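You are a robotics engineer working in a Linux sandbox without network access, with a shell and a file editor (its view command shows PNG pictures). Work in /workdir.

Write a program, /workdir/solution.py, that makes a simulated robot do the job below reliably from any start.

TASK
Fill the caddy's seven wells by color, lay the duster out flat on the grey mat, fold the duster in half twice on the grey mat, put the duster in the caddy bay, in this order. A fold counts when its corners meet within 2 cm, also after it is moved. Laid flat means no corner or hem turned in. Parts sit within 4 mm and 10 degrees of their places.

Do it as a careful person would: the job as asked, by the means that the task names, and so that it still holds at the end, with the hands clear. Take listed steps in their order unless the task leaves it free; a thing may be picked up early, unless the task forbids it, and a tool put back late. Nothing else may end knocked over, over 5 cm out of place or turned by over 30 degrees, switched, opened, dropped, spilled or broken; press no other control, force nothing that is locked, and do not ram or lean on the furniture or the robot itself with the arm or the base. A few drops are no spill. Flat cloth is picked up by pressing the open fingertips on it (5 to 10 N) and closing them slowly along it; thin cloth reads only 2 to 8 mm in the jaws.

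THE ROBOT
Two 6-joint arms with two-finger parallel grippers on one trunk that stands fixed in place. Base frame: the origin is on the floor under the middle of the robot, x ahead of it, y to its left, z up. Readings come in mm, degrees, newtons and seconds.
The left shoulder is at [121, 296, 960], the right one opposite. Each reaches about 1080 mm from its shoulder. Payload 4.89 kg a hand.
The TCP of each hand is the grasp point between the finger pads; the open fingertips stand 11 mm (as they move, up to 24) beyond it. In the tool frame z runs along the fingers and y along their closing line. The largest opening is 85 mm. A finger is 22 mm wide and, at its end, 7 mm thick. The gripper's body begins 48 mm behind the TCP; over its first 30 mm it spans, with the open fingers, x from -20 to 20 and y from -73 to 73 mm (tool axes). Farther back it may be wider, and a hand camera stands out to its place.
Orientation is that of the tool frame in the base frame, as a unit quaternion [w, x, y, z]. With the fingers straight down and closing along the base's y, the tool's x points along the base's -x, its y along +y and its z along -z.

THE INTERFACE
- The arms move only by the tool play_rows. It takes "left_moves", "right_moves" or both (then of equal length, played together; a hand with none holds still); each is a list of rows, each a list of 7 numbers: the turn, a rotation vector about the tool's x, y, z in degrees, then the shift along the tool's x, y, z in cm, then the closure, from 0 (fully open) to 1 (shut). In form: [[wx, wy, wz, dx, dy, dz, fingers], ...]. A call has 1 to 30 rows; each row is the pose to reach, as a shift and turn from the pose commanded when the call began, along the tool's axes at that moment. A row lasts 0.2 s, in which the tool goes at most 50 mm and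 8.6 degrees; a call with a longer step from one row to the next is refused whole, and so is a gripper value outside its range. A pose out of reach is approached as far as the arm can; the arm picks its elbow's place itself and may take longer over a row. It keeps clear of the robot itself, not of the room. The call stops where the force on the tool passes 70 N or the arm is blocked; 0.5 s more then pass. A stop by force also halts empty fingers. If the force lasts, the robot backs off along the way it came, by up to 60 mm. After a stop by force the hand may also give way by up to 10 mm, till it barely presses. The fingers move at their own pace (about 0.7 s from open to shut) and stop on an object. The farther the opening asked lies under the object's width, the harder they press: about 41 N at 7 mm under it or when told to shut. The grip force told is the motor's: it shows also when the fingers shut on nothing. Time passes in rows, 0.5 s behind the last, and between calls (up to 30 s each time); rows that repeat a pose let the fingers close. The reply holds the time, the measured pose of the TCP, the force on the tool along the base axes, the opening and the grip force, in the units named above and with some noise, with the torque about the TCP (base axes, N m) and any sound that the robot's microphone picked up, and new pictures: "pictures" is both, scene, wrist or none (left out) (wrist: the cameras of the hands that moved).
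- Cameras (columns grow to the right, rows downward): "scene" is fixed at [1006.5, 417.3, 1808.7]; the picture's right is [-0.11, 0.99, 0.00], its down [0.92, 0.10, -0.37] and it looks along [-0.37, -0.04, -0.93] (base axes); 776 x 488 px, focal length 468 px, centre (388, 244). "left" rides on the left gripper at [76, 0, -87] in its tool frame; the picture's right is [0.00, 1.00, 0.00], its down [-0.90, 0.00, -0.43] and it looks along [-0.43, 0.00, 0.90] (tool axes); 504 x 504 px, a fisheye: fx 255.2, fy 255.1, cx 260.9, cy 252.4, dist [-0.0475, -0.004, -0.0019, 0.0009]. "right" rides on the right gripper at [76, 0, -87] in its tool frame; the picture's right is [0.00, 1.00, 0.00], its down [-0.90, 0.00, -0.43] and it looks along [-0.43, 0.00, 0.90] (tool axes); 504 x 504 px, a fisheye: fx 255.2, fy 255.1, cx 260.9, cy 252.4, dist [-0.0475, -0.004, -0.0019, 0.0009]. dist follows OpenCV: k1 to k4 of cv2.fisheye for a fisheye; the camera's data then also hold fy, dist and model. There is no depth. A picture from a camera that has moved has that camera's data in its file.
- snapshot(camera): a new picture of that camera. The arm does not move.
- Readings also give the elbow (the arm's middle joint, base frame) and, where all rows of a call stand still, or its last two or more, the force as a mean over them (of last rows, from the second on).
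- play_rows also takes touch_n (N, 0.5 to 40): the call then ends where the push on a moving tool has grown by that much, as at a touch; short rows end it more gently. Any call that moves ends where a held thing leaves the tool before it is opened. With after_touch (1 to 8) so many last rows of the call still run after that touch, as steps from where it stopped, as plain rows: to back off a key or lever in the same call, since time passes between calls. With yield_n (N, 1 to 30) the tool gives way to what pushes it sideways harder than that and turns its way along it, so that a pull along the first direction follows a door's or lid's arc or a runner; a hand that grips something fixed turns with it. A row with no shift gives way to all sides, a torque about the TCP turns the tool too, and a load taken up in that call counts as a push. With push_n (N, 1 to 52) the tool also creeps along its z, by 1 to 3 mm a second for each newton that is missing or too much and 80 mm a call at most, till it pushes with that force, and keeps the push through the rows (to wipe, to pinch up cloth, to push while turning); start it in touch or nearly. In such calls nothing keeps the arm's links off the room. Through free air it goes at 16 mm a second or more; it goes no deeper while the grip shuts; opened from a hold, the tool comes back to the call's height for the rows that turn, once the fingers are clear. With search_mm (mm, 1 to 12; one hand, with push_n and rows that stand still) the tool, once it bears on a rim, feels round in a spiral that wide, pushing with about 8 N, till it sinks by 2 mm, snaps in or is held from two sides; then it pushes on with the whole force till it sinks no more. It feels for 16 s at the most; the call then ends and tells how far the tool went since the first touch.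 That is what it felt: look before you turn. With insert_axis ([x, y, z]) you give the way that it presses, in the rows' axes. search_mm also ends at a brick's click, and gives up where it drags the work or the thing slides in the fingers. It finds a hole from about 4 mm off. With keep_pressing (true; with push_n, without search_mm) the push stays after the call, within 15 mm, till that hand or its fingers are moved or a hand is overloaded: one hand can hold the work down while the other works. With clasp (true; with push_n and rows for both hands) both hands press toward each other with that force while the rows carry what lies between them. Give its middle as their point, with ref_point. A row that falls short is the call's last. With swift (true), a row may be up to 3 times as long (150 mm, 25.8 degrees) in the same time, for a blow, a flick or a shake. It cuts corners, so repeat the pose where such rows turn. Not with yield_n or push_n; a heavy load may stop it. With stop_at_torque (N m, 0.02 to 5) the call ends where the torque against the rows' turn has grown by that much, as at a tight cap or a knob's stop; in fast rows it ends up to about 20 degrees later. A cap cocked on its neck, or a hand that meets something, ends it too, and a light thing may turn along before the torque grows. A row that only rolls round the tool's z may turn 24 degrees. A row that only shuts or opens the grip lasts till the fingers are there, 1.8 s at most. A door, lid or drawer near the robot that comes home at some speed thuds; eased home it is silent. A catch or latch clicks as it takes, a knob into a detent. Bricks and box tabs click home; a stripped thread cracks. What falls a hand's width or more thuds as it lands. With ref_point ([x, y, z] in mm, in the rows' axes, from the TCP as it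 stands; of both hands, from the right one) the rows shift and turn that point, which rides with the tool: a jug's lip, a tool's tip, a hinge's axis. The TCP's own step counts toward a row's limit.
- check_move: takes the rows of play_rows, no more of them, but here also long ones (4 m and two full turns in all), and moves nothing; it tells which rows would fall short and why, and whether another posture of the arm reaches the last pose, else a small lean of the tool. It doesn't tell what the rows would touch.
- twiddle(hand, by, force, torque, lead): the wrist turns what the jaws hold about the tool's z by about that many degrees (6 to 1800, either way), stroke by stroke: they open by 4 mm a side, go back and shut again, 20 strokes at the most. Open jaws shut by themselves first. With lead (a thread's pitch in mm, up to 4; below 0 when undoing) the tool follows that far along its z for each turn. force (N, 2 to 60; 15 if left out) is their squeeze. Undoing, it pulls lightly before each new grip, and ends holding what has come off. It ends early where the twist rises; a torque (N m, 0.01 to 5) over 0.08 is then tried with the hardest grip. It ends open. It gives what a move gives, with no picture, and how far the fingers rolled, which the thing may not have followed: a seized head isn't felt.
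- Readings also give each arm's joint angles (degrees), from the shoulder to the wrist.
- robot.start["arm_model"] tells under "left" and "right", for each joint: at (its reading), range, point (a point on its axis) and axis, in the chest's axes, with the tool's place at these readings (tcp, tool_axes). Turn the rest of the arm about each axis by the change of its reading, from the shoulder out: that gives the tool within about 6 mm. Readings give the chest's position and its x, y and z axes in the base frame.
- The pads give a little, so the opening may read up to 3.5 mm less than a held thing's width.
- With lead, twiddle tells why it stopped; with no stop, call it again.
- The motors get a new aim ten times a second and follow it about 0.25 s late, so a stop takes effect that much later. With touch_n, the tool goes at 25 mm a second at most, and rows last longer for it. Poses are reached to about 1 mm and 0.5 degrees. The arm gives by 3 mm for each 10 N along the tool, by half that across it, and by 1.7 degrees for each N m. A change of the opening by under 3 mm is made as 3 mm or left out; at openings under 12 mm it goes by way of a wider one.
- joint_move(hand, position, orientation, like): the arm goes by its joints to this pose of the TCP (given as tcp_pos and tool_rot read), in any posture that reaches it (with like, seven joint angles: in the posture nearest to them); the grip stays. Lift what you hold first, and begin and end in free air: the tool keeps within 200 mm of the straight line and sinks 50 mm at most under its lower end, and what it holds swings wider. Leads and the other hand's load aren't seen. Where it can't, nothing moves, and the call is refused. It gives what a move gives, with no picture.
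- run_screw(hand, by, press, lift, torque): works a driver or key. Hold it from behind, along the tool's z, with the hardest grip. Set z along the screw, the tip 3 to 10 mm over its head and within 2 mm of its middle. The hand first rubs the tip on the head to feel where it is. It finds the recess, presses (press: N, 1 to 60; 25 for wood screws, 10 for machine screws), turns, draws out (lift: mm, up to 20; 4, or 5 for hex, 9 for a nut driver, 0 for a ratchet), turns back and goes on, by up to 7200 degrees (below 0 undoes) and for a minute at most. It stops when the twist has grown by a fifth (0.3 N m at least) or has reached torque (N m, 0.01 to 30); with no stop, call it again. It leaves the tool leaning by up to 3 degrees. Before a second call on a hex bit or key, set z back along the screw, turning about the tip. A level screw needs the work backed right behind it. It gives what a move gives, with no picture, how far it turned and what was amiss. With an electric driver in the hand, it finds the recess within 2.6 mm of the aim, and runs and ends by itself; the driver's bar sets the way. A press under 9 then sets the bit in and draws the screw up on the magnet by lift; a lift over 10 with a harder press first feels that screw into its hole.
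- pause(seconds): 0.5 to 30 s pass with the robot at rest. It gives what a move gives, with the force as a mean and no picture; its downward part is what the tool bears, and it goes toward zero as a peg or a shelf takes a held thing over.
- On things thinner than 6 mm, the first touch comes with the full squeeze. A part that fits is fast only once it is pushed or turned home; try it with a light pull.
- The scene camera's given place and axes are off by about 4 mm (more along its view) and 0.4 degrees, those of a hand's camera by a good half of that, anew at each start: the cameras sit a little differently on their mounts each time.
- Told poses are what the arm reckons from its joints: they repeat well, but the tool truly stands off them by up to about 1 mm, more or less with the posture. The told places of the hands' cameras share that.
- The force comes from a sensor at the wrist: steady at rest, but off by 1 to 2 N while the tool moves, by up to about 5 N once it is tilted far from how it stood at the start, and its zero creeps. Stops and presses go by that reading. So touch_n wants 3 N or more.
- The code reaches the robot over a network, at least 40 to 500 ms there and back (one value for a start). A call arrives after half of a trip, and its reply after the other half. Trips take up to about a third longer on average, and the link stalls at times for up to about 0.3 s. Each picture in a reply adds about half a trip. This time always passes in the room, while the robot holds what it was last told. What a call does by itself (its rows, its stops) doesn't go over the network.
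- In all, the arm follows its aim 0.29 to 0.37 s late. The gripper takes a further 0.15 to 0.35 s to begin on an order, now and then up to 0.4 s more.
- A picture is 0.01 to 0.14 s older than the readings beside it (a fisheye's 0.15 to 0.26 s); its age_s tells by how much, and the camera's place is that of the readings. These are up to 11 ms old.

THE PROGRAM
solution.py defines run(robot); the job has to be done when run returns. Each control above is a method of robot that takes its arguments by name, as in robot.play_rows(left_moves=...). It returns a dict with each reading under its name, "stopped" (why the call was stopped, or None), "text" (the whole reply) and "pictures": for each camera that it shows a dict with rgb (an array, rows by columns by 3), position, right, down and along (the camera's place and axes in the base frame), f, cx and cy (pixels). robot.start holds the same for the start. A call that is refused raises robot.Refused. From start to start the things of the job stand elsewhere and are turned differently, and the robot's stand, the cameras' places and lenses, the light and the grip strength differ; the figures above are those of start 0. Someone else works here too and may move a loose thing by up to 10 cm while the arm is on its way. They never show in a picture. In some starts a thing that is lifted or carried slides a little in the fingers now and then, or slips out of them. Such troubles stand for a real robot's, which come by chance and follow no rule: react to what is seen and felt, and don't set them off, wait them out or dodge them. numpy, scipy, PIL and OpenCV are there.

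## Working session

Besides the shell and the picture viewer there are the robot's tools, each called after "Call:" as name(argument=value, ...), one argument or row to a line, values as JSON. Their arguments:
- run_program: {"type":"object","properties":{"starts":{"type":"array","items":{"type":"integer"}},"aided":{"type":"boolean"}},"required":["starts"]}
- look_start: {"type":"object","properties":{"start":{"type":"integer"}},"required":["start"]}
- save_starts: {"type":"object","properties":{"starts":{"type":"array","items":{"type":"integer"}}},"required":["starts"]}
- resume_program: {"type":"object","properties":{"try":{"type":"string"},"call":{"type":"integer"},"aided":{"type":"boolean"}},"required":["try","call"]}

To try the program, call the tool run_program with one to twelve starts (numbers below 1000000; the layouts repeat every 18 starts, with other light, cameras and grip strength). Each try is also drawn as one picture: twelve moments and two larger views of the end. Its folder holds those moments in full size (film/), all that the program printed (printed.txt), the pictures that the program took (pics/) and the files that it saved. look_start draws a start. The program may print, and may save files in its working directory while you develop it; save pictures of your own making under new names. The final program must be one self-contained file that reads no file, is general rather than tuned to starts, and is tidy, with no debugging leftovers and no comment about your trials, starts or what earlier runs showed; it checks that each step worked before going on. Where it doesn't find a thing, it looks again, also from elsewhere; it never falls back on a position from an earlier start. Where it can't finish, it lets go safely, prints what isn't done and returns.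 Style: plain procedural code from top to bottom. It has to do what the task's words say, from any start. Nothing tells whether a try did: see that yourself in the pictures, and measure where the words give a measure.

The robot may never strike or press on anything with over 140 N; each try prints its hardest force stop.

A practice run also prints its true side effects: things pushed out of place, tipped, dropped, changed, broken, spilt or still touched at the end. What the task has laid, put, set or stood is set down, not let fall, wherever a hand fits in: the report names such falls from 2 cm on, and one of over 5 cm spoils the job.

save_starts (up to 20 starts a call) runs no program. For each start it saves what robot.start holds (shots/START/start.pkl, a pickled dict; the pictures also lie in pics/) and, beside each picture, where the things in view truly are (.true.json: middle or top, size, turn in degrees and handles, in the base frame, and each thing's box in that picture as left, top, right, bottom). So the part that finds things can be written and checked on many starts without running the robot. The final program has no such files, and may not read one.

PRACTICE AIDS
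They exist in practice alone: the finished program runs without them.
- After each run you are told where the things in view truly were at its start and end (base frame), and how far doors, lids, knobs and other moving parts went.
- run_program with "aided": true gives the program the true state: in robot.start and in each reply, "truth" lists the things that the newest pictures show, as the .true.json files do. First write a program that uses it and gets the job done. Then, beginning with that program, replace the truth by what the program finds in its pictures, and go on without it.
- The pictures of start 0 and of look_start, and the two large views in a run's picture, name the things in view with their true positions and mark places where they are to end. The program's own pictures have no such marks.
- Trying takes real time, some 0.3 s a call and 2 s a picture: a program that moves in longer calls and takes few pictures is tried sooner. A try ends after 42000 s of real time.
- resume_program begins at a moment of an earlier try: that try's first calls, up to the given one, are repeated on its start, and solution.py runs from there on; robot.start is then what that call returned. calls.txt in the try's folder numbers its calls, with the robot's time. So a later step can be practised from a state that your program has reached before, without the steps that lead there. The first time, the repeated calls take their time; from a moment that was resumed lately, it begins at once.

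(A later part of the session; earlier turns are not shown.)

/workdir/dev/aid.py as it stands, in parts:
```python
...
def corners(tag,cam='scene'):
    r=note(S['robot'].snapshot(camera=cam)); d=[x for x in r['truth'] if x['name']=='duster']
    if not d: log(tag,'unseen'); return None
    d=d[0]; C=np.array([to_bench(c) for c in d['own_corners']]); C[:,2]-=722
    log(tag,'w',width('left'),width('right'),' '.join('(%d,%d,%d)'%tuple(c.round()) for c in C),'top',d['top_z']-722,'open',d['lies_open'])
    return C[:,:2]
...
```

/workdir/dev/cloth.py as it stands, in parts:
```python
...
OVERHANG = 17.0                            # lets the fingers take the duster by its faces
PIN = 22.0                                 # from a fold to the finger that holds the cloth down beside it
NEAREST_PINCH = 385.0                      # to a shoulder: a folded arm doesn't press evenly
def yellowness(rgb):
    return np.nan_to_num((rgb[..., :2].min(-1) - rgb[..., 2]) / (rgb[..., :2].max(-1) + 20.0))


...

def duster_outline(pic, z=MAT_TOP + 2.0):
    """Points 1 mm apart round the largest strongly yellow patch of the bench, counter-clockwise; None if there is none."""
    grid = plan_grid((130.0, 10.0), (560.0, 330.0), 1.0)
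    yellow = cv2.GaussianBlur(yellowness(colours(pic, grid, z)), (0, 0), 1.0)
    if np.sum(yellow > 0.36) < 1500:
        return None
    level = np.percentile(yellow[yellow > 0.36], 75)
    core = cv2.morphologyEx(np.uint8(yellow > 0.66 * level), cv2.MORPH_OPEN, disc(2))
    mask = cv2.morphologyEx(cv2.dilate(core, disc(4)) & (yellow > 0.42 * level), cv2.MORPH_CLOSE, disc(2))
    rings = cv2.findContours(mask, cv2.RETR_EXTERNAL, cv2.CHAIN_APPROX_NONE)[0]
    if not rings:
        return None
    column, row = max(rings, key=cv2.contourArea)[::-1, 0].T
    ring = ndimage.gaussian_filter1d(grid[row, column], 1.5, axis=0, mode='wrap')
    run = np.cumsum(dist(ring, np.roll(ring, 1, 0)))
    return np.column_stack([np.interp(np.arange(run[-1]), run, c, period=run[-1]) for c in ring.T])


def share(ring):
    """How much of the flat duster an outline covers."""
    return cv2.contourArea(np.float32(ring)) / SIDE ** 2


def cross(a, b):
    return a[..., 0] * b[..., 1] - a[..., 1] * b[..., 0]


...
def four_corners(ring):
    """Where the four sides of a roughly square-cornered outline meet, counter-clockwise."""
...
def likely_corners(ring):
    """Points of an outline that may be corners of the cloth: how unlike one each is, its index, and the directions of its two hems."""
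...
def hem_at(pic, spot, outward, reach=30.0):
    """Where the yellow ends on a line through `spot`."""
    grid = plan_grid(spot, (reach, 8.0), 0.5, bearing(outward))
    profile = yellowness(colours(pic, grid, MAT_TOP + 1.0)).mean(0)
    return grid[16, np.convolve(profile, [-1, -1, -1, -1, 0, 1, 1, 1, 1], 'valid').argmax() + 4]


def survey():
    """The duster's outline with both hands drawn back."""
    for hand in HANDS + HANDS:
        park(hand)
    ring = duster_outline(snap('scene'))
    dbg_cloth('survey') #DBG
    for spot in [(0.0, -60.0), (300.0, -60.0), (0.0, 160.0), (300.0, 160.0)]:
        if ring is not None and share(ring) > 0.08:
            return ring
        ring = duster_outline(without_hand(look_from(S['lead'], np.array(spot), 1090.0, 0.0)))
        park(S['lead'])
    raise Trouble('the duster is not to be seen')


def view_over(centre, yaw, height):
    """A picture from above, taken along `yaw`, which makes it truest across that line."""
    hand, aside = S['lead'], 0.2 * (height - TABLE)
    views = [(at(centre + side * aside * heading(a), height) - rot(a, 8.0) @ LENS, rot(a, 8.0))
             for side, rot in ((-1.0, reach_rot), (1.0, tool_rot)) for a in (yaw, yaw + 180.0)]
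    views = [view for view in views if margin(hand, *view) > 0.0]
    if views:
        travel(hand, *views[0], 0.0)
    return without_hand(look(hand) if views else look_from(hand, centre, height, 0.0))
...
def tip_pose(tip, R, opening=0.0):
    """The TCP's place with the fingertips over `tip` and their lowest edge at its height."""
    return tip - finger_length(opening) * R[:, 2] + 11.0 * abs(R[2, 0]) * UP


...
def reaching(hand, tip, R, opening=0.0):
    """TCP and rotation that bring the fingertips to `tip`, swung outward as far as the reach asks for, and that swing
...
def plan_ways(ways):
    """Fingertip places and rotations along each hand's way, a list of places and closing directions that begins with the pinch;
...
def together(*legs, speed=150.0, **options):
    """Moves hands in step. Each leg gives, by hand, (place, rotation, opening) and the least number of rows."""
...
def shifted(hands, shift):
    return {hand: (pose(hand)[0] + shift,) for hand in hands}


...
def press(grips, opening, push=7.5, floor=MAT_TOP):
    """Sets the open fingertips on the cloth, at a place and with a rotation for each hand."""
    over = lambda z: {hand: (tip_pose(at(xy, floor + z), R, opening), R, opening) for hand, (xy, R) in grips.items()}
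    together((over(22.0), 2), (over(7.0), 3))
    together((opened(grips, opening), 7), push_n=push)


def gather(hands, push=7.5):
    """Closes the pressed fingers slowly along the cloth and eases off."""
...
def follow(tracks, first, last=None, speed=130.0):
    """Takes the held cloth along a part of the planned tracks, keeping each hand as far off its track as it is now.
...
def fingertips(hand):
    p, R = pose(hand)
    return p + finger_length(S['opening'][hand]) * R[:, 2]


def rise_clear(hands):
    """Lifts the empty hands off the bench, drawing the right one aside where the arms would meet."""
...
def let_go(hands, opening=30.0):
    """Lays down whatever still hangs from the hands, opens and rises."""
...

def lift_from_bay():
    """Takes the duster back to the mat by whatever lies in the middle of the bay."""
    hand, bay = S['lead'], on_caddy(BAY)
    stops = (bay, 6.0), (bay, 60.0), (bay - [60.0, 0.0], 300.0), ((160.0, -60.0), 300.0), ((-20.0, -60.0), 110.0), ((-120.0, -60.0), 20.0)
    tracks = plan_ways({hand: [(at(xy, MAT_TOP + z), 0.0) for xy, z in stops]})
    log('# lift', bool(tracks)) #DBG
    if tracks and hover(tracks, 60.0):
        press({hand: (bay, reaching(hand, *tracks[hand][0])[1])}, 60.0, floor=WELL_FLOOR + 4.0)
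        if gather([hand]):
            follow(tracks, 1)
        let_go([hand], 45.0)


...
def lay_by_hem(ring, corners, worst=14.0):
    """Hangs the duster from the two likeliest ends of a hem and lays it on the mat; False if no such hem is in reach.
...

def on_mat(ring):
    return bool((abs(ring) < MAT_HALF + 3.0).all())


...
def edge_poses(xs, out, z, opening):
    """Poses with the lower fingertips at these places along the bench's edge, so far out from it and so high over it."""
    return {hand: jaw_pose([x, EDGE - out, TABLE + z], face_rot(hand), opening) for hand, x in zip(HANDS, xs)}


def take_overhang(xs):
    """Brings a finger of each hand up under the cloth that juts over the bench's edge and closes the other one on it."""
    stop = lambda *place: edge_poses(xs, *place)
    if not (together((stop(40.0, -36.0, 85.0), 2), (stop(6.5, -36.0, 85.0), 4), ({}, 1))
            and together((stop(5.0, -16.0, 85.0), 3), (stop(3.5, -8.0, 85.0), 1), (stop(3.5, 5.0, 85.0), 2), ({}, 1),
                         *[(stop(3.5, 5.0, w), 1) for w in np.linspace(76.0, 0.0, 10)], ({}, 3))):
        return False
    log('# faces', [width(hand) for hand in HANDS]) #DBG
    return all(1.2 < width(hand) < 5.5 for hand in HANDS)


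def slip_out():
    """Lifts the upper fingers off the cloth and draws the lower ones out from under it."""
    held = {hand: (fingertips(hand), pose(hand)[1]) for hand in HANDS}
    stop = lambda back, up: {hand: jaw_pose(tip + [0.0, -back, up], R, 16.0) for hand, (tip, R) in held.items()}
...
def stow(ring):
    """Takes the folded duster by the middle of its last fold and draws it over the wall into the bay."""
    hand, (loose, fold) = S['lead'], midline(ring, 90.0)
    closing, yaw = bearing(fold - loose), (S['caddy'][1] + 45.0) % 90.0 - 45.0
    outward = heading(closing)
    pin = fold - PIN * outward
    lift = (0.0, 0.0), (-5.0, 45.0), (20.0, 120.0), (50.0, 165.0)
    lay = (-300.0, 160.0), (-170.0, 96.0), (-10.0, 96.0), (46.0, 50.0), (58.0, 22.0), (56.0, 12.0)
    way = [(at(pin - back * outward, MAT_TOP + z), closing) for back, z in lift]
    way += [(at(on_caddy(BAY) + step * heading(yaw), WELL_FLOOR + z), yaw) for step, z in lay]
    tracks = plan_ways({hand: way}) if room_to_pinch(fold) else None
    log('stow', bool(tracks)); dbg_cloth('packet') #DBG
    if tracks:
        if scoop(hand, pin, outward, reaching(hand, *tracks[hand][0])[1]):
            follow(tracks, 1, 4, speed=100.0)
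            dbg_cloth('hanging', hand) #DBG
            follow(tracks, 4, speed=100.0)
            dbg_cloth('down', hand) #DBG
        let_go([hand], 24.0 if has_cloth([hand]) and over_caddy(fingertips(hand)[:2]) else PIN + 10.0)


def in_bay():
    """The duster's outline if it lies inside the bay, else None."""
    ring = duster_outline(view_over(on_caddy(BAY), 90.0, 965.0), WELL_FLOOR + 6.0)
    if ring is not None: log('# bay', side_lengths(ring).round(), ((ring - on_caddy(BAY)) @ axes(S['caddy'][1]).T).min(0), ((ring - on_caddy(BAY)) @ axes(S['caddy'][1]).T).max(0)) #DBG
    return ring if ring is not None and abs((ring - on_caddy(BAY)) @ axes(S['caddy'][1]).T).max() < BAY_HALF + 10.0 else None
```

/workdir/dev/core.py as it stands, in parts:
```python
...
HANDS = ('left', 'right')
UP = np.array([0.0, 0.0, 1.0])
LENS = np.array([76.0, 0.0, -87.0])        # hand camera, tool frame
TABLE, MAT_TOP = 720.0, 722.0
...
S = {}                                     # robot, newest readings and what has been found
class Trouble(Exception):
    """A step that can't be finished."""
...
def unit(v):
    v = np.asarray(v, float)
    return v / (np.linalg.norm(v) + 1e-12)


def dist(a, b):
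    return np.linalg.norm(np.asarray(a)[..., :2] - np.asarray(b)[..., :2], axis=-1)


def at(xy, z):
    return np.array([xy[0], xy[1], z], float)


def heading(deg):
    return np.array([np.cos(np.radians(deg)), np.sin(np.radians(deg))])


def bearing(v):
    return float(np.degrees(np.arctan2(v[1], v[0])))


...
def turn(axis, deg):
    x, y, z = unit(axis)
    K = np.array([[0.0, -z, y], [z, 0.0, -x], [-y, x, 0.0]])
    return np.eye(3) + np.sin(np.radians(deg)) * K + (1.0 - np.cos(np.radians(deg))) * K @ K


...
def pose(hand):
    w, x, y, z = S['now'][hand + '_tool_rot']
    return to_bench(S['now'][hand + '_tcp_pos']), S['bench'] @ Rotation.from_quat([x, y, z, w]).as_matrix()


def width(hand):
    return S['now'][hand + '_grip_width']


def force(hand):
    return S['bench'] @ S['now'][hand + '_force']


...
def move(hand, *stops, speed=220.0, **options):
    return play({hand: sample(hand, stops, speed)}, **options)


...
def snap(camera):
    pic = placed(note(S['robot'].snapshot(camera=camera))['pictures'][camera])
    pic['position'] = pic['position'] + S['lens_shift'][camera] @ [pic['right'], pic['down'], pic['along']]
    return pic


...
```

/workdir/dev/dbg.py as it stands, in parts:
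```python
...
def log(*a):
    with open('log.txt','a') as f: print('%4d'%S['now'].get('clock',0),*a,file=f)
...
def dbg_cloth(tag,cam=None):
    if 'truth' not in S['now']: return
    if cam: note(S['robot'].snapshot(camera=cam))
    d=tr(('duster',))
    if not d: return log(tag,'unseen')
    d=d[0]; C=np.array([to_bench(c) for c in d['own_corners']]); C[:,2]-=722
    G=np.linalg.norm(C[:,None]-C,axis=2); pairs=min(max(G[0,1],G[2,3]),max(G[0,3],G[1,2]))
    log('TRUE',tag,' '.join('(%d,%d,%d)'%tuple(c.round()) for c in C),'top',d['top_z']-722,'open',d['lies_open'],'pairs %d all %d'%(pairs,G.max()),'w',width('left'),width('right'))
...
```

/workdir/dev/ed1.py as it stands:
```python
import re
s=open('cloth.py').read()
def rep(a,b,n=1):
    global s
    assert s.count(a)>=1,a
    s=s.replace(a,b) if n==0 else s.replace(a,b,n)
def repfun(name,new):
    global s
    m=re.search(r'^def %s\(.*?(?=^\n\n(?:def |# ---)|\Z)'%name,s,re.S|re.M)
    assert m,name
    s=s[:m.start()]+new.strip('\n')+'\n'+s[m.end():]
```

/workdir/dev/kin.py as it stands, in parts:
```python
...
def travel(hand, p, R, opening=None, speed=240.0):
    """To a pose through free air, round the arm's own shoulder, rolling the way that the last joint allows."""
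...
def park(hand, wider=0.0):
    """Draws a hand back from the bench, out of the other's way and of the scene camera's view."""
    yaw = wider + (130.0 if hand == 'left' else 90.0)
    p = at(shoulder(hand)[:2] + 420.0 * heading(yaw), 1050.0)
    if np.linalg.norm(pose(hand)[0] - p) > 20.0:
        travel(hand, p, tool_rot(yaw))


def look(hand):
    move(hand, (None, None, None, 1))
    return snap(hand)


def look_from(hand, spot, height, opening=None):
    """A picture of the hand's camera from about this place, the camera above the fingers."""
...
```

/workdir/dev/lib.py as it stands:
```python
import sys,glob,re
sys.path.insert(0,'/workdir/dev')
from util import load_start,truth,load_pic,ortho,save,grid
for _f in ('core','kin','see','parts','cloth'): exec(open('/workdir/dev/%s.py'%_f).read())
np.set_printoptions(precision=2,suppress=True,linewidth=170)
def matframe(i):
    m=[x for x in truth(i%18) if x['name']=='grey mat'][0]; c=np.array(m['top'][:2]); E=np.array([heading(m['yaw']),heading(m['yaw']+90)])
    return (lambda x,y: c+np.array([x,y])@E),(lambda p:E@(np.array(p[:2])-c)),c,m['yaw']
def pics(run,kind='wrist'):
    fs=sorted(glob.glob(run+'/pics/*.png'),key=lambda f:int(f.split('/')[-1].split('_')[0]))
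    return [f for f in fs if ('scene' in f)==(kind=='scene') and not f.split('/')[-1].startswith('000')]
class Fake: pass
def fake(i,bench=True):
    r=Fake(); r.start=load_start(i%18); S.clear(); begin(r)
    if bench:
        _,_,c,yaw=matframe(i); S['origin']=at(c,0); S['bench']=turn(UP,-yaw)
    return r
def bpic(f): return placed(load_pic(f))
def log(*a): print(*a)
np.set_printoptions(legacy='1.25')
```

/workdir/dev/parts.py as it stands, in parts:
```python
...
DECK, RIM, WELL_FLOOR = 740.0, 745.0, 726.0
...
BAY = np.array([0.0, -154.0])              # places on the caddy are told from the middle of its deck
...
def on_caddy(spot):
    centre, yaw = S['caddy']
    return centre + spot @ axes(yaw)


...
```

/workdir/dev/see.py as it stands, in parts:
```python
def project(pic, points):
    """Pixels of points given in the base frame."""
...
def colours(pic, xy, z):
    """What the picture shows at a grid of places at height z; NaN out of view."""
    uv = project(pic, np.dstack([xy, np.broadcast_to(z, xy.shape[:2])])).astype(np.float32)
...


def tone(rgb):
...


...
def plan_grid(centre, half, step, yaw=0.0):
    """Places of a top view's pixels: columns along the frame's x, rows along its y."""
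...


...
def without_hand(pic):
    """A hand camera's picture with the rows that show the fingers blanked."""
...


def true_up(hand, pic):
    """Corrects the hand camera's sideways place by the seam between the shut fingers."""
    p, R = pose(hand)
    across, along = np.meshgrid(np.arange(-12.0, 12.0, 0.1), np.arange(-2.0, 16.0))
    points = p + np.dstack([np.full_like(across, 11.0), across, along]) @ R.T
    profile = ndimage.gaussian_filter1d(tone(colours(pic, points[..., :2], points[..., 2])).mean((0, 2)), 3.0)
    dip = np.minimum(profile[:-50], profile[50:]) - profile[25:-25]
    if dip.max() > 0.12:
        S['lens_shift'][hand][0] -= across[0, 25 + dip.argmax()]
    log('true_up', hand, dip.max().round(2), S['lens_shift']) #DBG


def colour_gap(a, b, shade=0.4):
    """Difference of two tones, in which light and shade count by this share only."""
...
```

View /workdir/my/a.png

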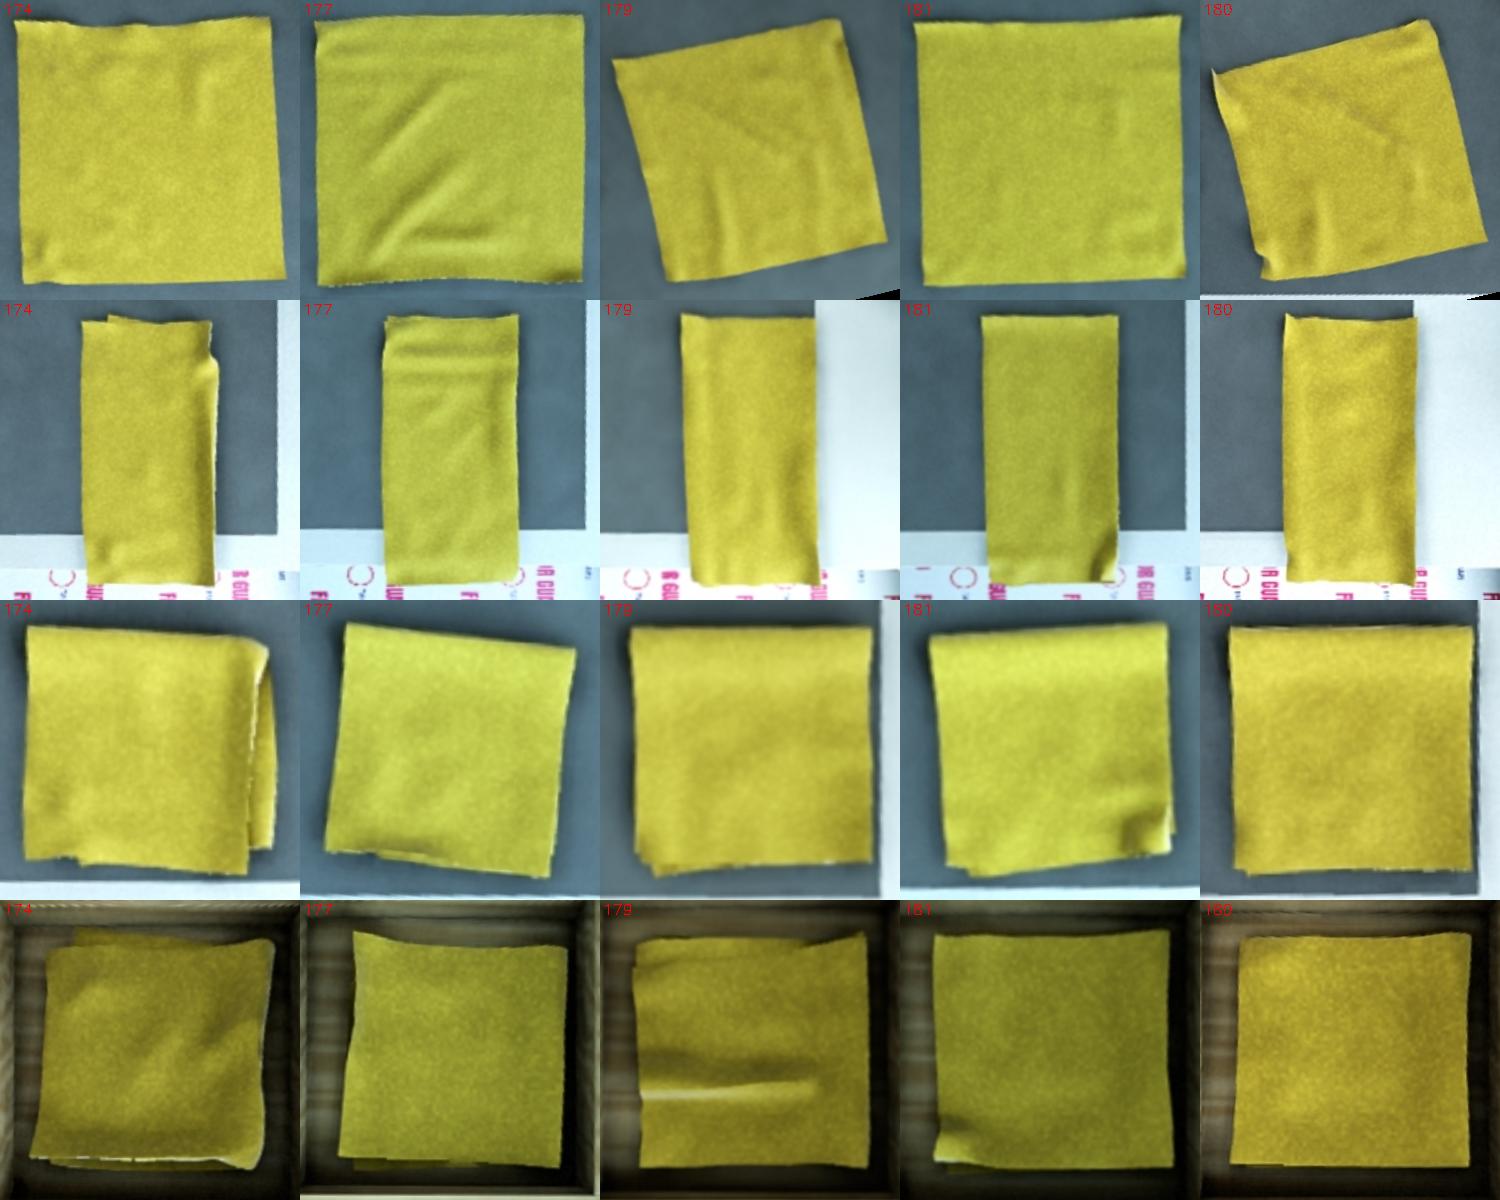

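```bash
cd /workdir/dev; cat > t25b.py <<'EOF'
import sys,glob,re,numpy as np
np.set_printoptions(precision=0,suppress=True,legacy='1.25')
def C(l): return np.array([[int(v) for v in m] for m in re.findall(r'\((-?\d+),(-?\d+),(-?\d+)\)',l)],float)
for run in sys.argv[1:]:
  for f in sorted(glob.glob('/workdir/runs/%s_start*/log.txt'%run)):
    s=int(re.search(r'start(\d+)',f)[1]); st=0
    for l in open(f):
        if 'TRUE flat' in l: c0=C(l); st=1; out='%d%s'%(s,'D' if s%18 in(0,2,4,5,8,11,13,17) else 'H')
        elif st==1 and ' plan ' in l: out+=' in'+l.split()[2][:2]
        elif st==1 and 'gathered' in l: out+=' w '+' '.join('%.1f'%w for _,w in eval(l.split('gathered')[1].split(']')[0]+']'))
        elif st==1 and 'TRUE survey' in l:
            c=C(l); o=np.argsort(c0[:,1]); st=2
            for nm,p in (('near',o[:2]),('far',o[2:])):
                p=p[np.argsort(c0[p,0])]; d=c[p[1]]-c[p[0]]; out+=' %s %+3d %+3d'%(nm,d[0],d[1])
        elif st==2 and 'folded?' in l: print(out,l.split('folded?')[1].strip()); st=0
EOF
python3 t25b.py 137 145 152
```

```text
150H in25 w 1.6 2.0 near  +5  -2 far  +5  -3 0.489 [-1.5 -0.1 -7.5 -2.4] [1.1 2.2 2.5 7.2] 5.3
151H in25 w 4.4 2.0 near  +3  +8 far  +8 +12 0.481 [ -2.7   2.  -15.1   0.9] [ 6.5  0.6 15.7  5.7] 9.3
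152D in25 w 2.0 1.5 near  +5  +2 far  +4  +0 0.488 [-4.9  0.5 -2.8 -1.3] [0.9 0.8 1.4 7.5] 6.4
153H in25 w 2.4 4.1 near +13  +2 far  +6 +10 0.466 [ -3.    0.1 -18.1 -12.4] [3.9 0.2 5.2 7.6] 5.1
155D in25 w 1.9 6.1 near  +8  +3 far  +1  -4 0.455 [-11.1  -1.8 -14.2 -13.5] [0.8 2.1 3.  6.2] 5.0
156H in25 w 5.2 4.4 near  +5  +4 far  +3  +0 0.481 [ -2.9   0.5 -12.3  -3.7] [0.6 0.6 4.8 6.2] 5.0
157D in25 w 1.7 2.7 near +12  +2 far  +1  +4 0.481 [-3.6 -1.6 -6.6 -4.5] [1.8 1.3 3.7 5.3] 5.0
158H in25 w 3.2 2.2 near  +0 +10 far  +4  -4 0.485 [-2.1 -0.8 -7.5 -4.1] [0.7 0.6 1.2 8.4] 6.1
160H in25 w 4.0 2.0 near  +7  +2 far +17  -1 0.466 [ -6.9  -2.6 -10.8  -9.4] [1.4 1.  6.1 5.2] 4.1
162D in25 w 5.1 4.5 near +18 +18 far  +3  +8 0.491 [-2.9  0.6 -5.5  0.5] [1.4 3.  6.2 6.7] 4.9
163H in25 w 3.2 4.8 near  -1  +0 far  +1  +0 0.48 [-3.  -0.1 -8.1 -7.5] [0.9 0.2 4.3 7.7] 5.5
164D in25 w 2.9 1.9 near  +1  -2 far  -1  -2 0.499 [-3.1  3.  -1.  -0.2] [ 0.1  0.4  3.9 11.3] 7.3
165H in25 w 4.8 2.4 near  +8  -6 far -13  +1 0.47 [ -7.2  -2.8 -11.1  -6.1] [1.1 0.1 7.1 4.4] 4.9
166D in25 w 2.1 3.5 near  -1  -2 far  +1  -1 0.459 [-12.    0.9 -12.6  -6.4] [7.4 2.2 1.7 8.7] 15.1
167D in25 w 2.1 2.1 near  +3  +2 far  +1  +6 0.493 [-3.   0.5 -4.7  0.7] [0.5 0.3 4.7 4.3] 3.4
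168H in25 w 2.1 2.1 near  +2  +0 far  +6  -1 0.499 [ 1.   1.7 -3.1 -2.8] [2.5 2.5 3.6 6. ] 4.1
169H in25 w 2.1 3.8 near  +1  -3 far  +3  -1 0.492 [-2.7 -0.  -2.3 -1.4] [0.2 2.7 2.1 6.6] 4.8
170D in25 w 2.9 2.9 near  -6  +2 far  +4  +5 0.495 [-4.4  1.9 -3.2  2.9] [ 1.   0.5 10.8  4.5] 6.7
171H in25 w 1.9 4.1 near  +9  +9 far  -2 +10 0.469 [ -3.8  -3.1 -12.9  -8.5] [5.3 4.2 0.3 5.9] 5.6
172H in25 w 3.6 2.1 near  +3 -11 far  +6  -2 0.478 [-7.5  0.6 -8.6  2.1] [ 2.   4.2 11.2  6. ] 10.9
173D in25 w 2.0 2.0 near  +5  +6 far -18  +6 0.472 [-10.1  -0.6  -6.4  -3.3] [2.7 0.5 3.3 4.8] 5.5
174H in25 w 2.0 4.0 near  +2  +7 far +30  +8 0.488 [-4.7  2.9 -3.6 -2.2] [0.6 7.4 5.1 5.4] 7.9
175D in25 w 2.3 2.8 near  -2  -5 far  +0  -6 0.454 [-22.2   6.8  -9.2  -7. ] [2.3 6.  7.  6.5] 10.8
176H in25 w 3.6 4.0 near  +8  +6 far  +7  +4 0.489 [-3.4  1.3 -8.4  0.5] [3.3 0.7 5.2 3. ] 6.2
177H in25 w 4.0 2.1 near  +6 +13 far  +3  +9 0.466 [ -4.4  -4.  -15.8  -6.7] [6.5 1.8 6.1 6.2] 4.4
178H in25 w 6.5 2.0 near  -3  +1 far  +3  -1 0.486 [-2.   0.9 -6.5 -4.6] [ 0.8  0.7  4.7 12.6] 7.5
179D in25 w 1.9 3.6 near  +9  -9 far  +2  -8 0.473 [-9.7 -0.8 -7.9 -3.3] [2.1 2.2 1.4 7.8] 4.2
180D in25 w 2.1 2.1 near  +9  -3 far  +4  -6 0.478 [-4.9 -0.7 -8.5 -5.7] [0.1 1.  3.3 3.5] 5.3
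181H in25 w 1.9 1.9 near +12  -4 far  +1  +0 0.478 [-7.2  0.4 -6.5 -2.2] [10.4  2.3  2.8  6.2] 7.5
182D in25 w 2.3 2.0 near  +2  +1 far  +3  -4 0.481 [-8.   1.7 -5.9 -3.7] [1.9 0.7 5.1 4.8] 4.0
184D in25 w 1.9 4.5 near  +5  +0 far  +0  -1 0.488 [-5.7  3.  -3.4 -2.8] [ 0.2  0.4 10.1  6.3] 6.4
185D in25 w 1.6 1.9 near  +3  +0 far  +2  +1 0.476 [ -6.6  -0.6 -10.2  -5.7] [1.  0.4 3.2 4.4] 4.3
```

```bash
cd /workdir/dev; cat > /tmp/ed.py <<'EOF'
exec(open('ed1.py').read())
rep("PIN = 22.0 ","PIN = 24.5 ")
rep('''def duster_outline(pic, z=MAT_TOP + 2.0):
    """Points 1 mm apart round the largest strongly yellow patch of the bench, counter-clockwise; None if there is none."""
    grid = plan_grid((130.0, 10.0), (560.0, 330.0), 1.0)
    yellow = cv2.GaussianBlur(yellowness(colours(pic, grid, z)), (0, 0), 1.0)
''','''def duster_outline(pic, z=MAT_TOP + 2.0, second=None):
    """Points 1 mm apart round the largest strongly yellow patch of the bench, counter-clockwise; None if there is none.
    A second picture fills in what is out of the first one's view."""
    grid = plan_grid((130.0, 10.0), (560.0, 330.0), 1.0)
    plan = colours(pic, grid, z)
    yellow = cv2.GaussianBlur(yellowness(np.where(np.isnan(plan), colours(second, grid, z), plan) if second else plan), (0, 0), 1.0)
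''')
repfun('survey','''
def survey():
    """The duster's outline with both hands drawn back; a hand's camera looks at what the scene camera misses."""
    for hand in HANDS + HANDS:
        park(hand)
    scene = snap('scene')
    ring, spots = duster_outline(scene), np.array([(0.0, -60.0), (300.0, -60.0), (0.0, 160.0), (300.0, 160.0), (-200.0, -150.0)])
    dbg_cloth('survey') #DBG
    if ring is not None:
        half = np.array(scene['rgb'].shape[1::-1]) / 2
        cut = ring[(abs(project(scene, np.insert(ring, 2, MAT_TOP, 1)) - half) > half - 3.0).any(1)]
        if not len(cut) and share(ring) > 0.08:
            return ring
        spots = [(cut if len(cut) else ring).mean(0) - [0.0, 30.0], *spots]
    for spot in spots:
        ring = duster_outline(scene, second=without_hand(look_from(S['lead'], spot, 1100.0, 0.0)))
        park(S['lead'])
        log('# second look') #DBG
        if ring is not None and share(ring) > 0.08:
            return ring
    raise Trouble('the duster is not to be seen')
''')
repfun('take_overhang','''
def take_overhang(xs):
    """Brings a finger of each hand up under the cloth that juts over the bench's edge and closes the other one on it."""
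    stop = lambda *place: edge_poses(xs, *place)
    together((stop(40.0, -36.0, 85.0), 2))
    for out in (2.8, 5.5):
        together((stop(out, -36.0, 85.0), 4), ({}, 1))
        if together((stop(out, -12.0, 85.0), 8), touch_n=6.0):
            together((stop(out, 5.0, 85.0), 3), ({}, 1), *[(stop(3.5, 5.0, w), 1) for w in np.linspace(76.0, 0.0, 10)], ({}, 3))
            log('# faces', [width(hand) for hand in HANDS], out) #DBG
            return all(1.2 < width(hand) < 5.5 for hand in HANDS)
    together((stop(40.0, -36.0, 85.0), 2), (stop(40.0, 20.0, 85.0), 2))
    return False
''')
repfun('lift_from_bay','''
def lift_from_bay(ring):
    """Takes the duster back to the mat by a pinch near its last fold."""
    hand, bay = S['lead'], on_caddy(BAY)
    spot = bay + [np.clip(ring[abs(ring[:, 1] - bay[1]) < 10.0, 0].max() - bay[0] - 40.0, 0.0, 40.0), 0.0]
    stops = ((spot, 6.0, 0.0), (spot, 60.0, 0.0), (bay - [30.0, 0.0], 290.0, 0.0), ((260.0, -170.0), 290.0, 45.0),
             ((40.0, -190.0), 250.0, 90.0), ((30.0, -130.0), 150.0, 90.0), ((20.0, 30.0), 80.0, 90.0), ((20.0, 70.0), 20.0, 90.0))
    tracks = plan_ways({hand: [(at(xy, MAT_TOP + z), closing) for xy, z, closing in stops]})
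    log('# lift', bool(tracks)) #DBG
    if tracks and hover(tracks, 43.0):
        press({hand: (spot, reaching(hand, *tracks[hand][0])[1])}, 43.0, floor=WELL_FLOOR + 4.0)
        if gather([hand]):
            follow(tracks, 1)
        let_go([hand], 45.0)
''')
rep("            lift_from_bay()","            lift_from_bay(ring)")
rep('''def on_mat(ring):''','''def unfold(ring):
    """Hangs a folded duster from one end of its top layer, which lets the other layers fall away."""
    end = 1.0 if share(ring) > 0.4 else -1.0
    if share(ring) < 0.6:
        lay_by_hem(ring, [(0.0, k, *hems) for _, k, *hems in likely_corners(ring) if end * (ring[k, 1] - ring[:, 1].mean()) > 0.0])


def on_mat(ring):''')
repfun('iron','''
def iron(strokes, length=85.0, floor=MAT_TOP):
    """Holds the cloth down with one fingertip while the other slides outward over it, turning out what is turned in.
    `strokes` gives, by hand, the place that is held, the outward direction and the tool's rotation."""
    spread = lambda opening, z: {hand: (tip_pose(at(held + opening / 2 * outward, z[hand]), R, opening), R, opening) for hand, (held, outward, R) in strokes.items()}
    together((spread(14.0, dict.fromkeys(strokes, floor + 35.0)), 2))
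    press({hand: (held + 7.0 * outward, R) for hand, (held, outward, R) in strokes.items()}, 14.0, 6.0, floor)
    level = {hand: fingertips(hand)[2] - 11.0 * abs(R[2, 0]) for hand, (_, _, R) in strokes.items()}
    together(*[(spread(opening, level), 1) for opening in np.linspace(18.0, length, int(length / 5))], ({}, 2), push_n=6.0)
    log('  ironed', [(force(h).round().tolist(), width(h)) for h in strokes], S['now']['stopped'] or '') #DBG
    together((shifted(strokes, 8.0 * UP), 2), (shifted(strokes, 40.0 * UP), 1))
''')
repfun('scoop','''
def scoop(hand, fold, outward, R, flap):
    """Holds the folded duster down with one fingertip, `flap` from its fold, while the other slides on the mat and turns the fold
    up against it. Tells whether the fingers hold all four layers."""
    def stop(opening, z):
        Q = turn(np.cross(UP, at(outward, 0.0)), np.degrees(4.0 / (max(opening, 12.0) + 7.0))) @ R
        return tip_pose(at(fold - flap * outward, z), Q, opening) + opening / 2 * np.sign(Q[:2, 1] @ outward) * Q[:, 1], Q, opening

    span, push = flap + 17.0, 17.0
    travel(hand, *stop(span, MAT_TOP + 70.0))
    expected, fold = fold, hem_at(look(hand), fold, outward)
    log('# fold seen', round((fold - expected) @ outward, 1), flap) #DBG
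    if dist(fold, expected) > 10.0:
        return False
    move(hand, stop(span, MAT_TOP + 26.0), (*stop(span, MAT_TOP + 9.0), 3))
    move(hand, (None, None, None, 8), push_n=push)
    z = pose(hand)[0][2] - stop(span, 0.0)[0][2]
    move(hand, *[stop(opening, z) for opening in np.arange(span - 3.5, 11.0, -3.5)], stop(0.0, z), (None, None, None, 4), push_n=push)
    w0 = width(hand) #DBG
    move(hand, (pose(hand)[0] + 9.0 * UP, None, None, 2), (None, None, None, 2))
    log('  scooped %s>%s' % (w0, width(hand))); dbg_cloth('scooped', hand) #DBG
    S['flap'] = flap + 3.5 * np.sign(4.0 - width(hand))
    return 2.2 < width(hand) < 7.0
''')
rep("scoop(hand, pin, outward, reaching(hand, *tracks[hand][0])[1])","scoop(hand, fold, outward, reaching(hand, *tracks[hand][0])[1], S['flap'])")
rep('''def in_bay():''','''def smooth(ring, toward, floor):
    """Irons the folded duster from its middle toward its loose corners."""
    hand, quad = S['lead'], four_corners(ring)
    corner = quad[np.argmax(quad @ heading(toward))]
    outward = unit(corner - quad.mean(0))
    held = corner - 108.0 * outward
    tracks = plan_ways({hand: [(at(held + along * outward, floor), bearing(outward)) for along in (7.0, 40.0)]})
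    if tracks and hover(tracks, 14.0):
        iron({hand: (held, outward, max((reaching(hand, *stop) for stop in tracks[hand]), key=lambda found: found[2])[1])}, 75.0, floor)
        rise_clear([hand])


def in_bay():''')
open('cloth.py','w').write(s)
s=open('see.py').read()
repfun('true_up','''
def true_up(hand, pic):
    """Corrects the hand camera's sideways place by the seam between the shut fingers: a dark line with like pads on both sides."""
    p, R = pose(hand)
    across, along = np.meshgrid(np.arange(-15.0, 15.0, 0.1), np.arange(-2.0, 16.0))
    points = p + np.dstack([np.full_like(across, 11.0), across, along]) @ R.T
    profile = ndimage.gaussian_filter1d(tone(colours(pic, points[..., :2], points[..., 2])).mean((0, 2)), 3.0)
    around = np.lib.stride_tricks.sliding_window_view(profile, 141)
    dip = np.minimum(around[:, 45], around[:, 95]) - around[:, 70] - abs(around - around[:, ::-1]).mean(1)
    if dip.max() > 0.1:
        S['lens_shift'][hand][0] -= across[0, 70 + dip.argmax()]
    log('true_up', hand, dip.max().round(2), S['lens_shift'][hand][0].round(1)) #DBG
''')
open('see.py','w').write(s)
EOF
python3 /tmp/ed.py
cat > t35.py <<'EOF'
from lib import *
from scipy.spatial.transform import Rotation as Ro
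for s in range(174,186):
    fake(s,False)
    for f in pics('/workdir/runs/152_start%d'%s)[:2]:
        p=bpic(f); h=f.split('_')[-1][:-4]
        R=np.array([p['right'],p['down'],p['along']]).T@np.array([[0,1,0],unit([-.9,0,-.4335]),unit([-.4335,0,.9])])
        x,y,z,w=Ro.from_matrix(R).as_quat(); S['now'][h+'_tool_rot']=[w,x,y,z]; S['now'][h+'_tcp_pos']=p['position']-R@LENS
        log=lambda *a: print(*a[2:],end=' | ')
        true_up(h,p)
print()
for s in (0,1,6,9):
    fake(s); S['oblique']=s==0; S['lead']='left' if s==0 else 'right'; S['caddy']=np.array([508.,42.]),0.
    def rect(x0,x1,y0,y1): 
        q=np.array([[x0,y0],[x1,y0],[x1,y1],[x0,y1]],float); return np.concatenate([np.linspace(a,b,int(dist(a,b)),endpoint=False) for a,b in zip(q,np.roll(q,-1,0))])
    log=lambda *a: print(s,*a)
    hover=lambda *a: print('  hover') or False; let_go=lambda *a: None
    x=45 if s==0 else -20
    unfold(rect(x,x+148,-195,-45)); unfold(rect(x+12,x+160,-277,18)); lift_from_bay(rect(430,585,-190,-35)); smooth(rect(430,585,-190,-35),135,WELL_FLOOR+3); smooth(rect(x,x+148,-195,-45),-135,MAT_TOP+3)
EOF
python3 t35.py
```

```text
true_up left 0.64 -1.6
true_up right 0.77 -0.8
true_up right 0.77 -0.5
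true_up left 0.76 -1.9
true_up left 0.77 1.1
true_up right 0.9 1.6
true_up left 0.69 -1.5
true_up right 0.79 -0.3
true_up left 0.86 0.7
true_up right 0.75 3.9
true_up right 0.74 -7.3
true_up left 0.7 -0.1
true_up right 0.72 0.3
true_up left 0.94 1.0
true_up left 0.81 -1.0
true_up right 0.69 1.6
true_up right 0.74 0.0
true_up left 0.95 -2.0
true_up left 0.82 0.4
true_up right 0.68 2.4
true_up right 0.61 0.9
true_up left 0.81 0.3
true_up right 0.65 0.7
true_up left 0.72 -1.1

lay 10.0 [  45. -195.] [ 193. -195.] [-1. -0.] FalseTraceback (most recent call last):
  File "/workdir/dev/t35.py", line 19, in <module>
    unfold(rect(x,x+148,-195,-45)); unfold(rect(x+12,x+160,-277,18)); lift_from_bay(rect(430,585,-190,-35)); smooth(rect(430,585,-190,-35),135,WELL_FLOOR+3); smooth(rect(x,x+148,-195,-45),-135,MAT_TOP+3)
    ~~~~~~^^^^^^^^^^^^^^^^^^^^^^^^
  File "<string>", line 504, in unfold
  File "<string>", line 492, in lay_by_hem
  File "<string>", line 422, in hang_and_lay
  File "<string>", line 332, in pinch_corners
  File "<string>", line 327, in hover
  File "<string>", line 317, in arrive
  File "<string>", line 317, in <genexpr>
  File "<string>", line 51, in travel
  File "<string>", line 139, in move
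  File "<string>", line 131, in play
AttributeError: 'Fake' object has no attribute 'play_rows'
```

```bash
cd /workdir/dev; wc -l core.py kin.py see.py parts.py cloth.py bench.py main.py dbg.py e16.py; cat mk.sh; cat mv.sh
```

```text
  156 core.py
   95 kin.py
  131 see.py
  426 parts.py
  768 cloth.py
   46 bench.py
   61 main.py
   55 dbg.py
   35 e16.py
 1773 total
cd /workdir/dev; cat core.py kin.py see.py parts.py cloth.py "$@" > ../solution.py; python3 -m py_compile ../solution.py
# mv.sh exp.py 'k=v,...' : build with variant
cd /workdir/dev; sed "s/@V@/$2/" $1 > e.py; sh mk.sh bench.py dbg.py states.py e.py
```

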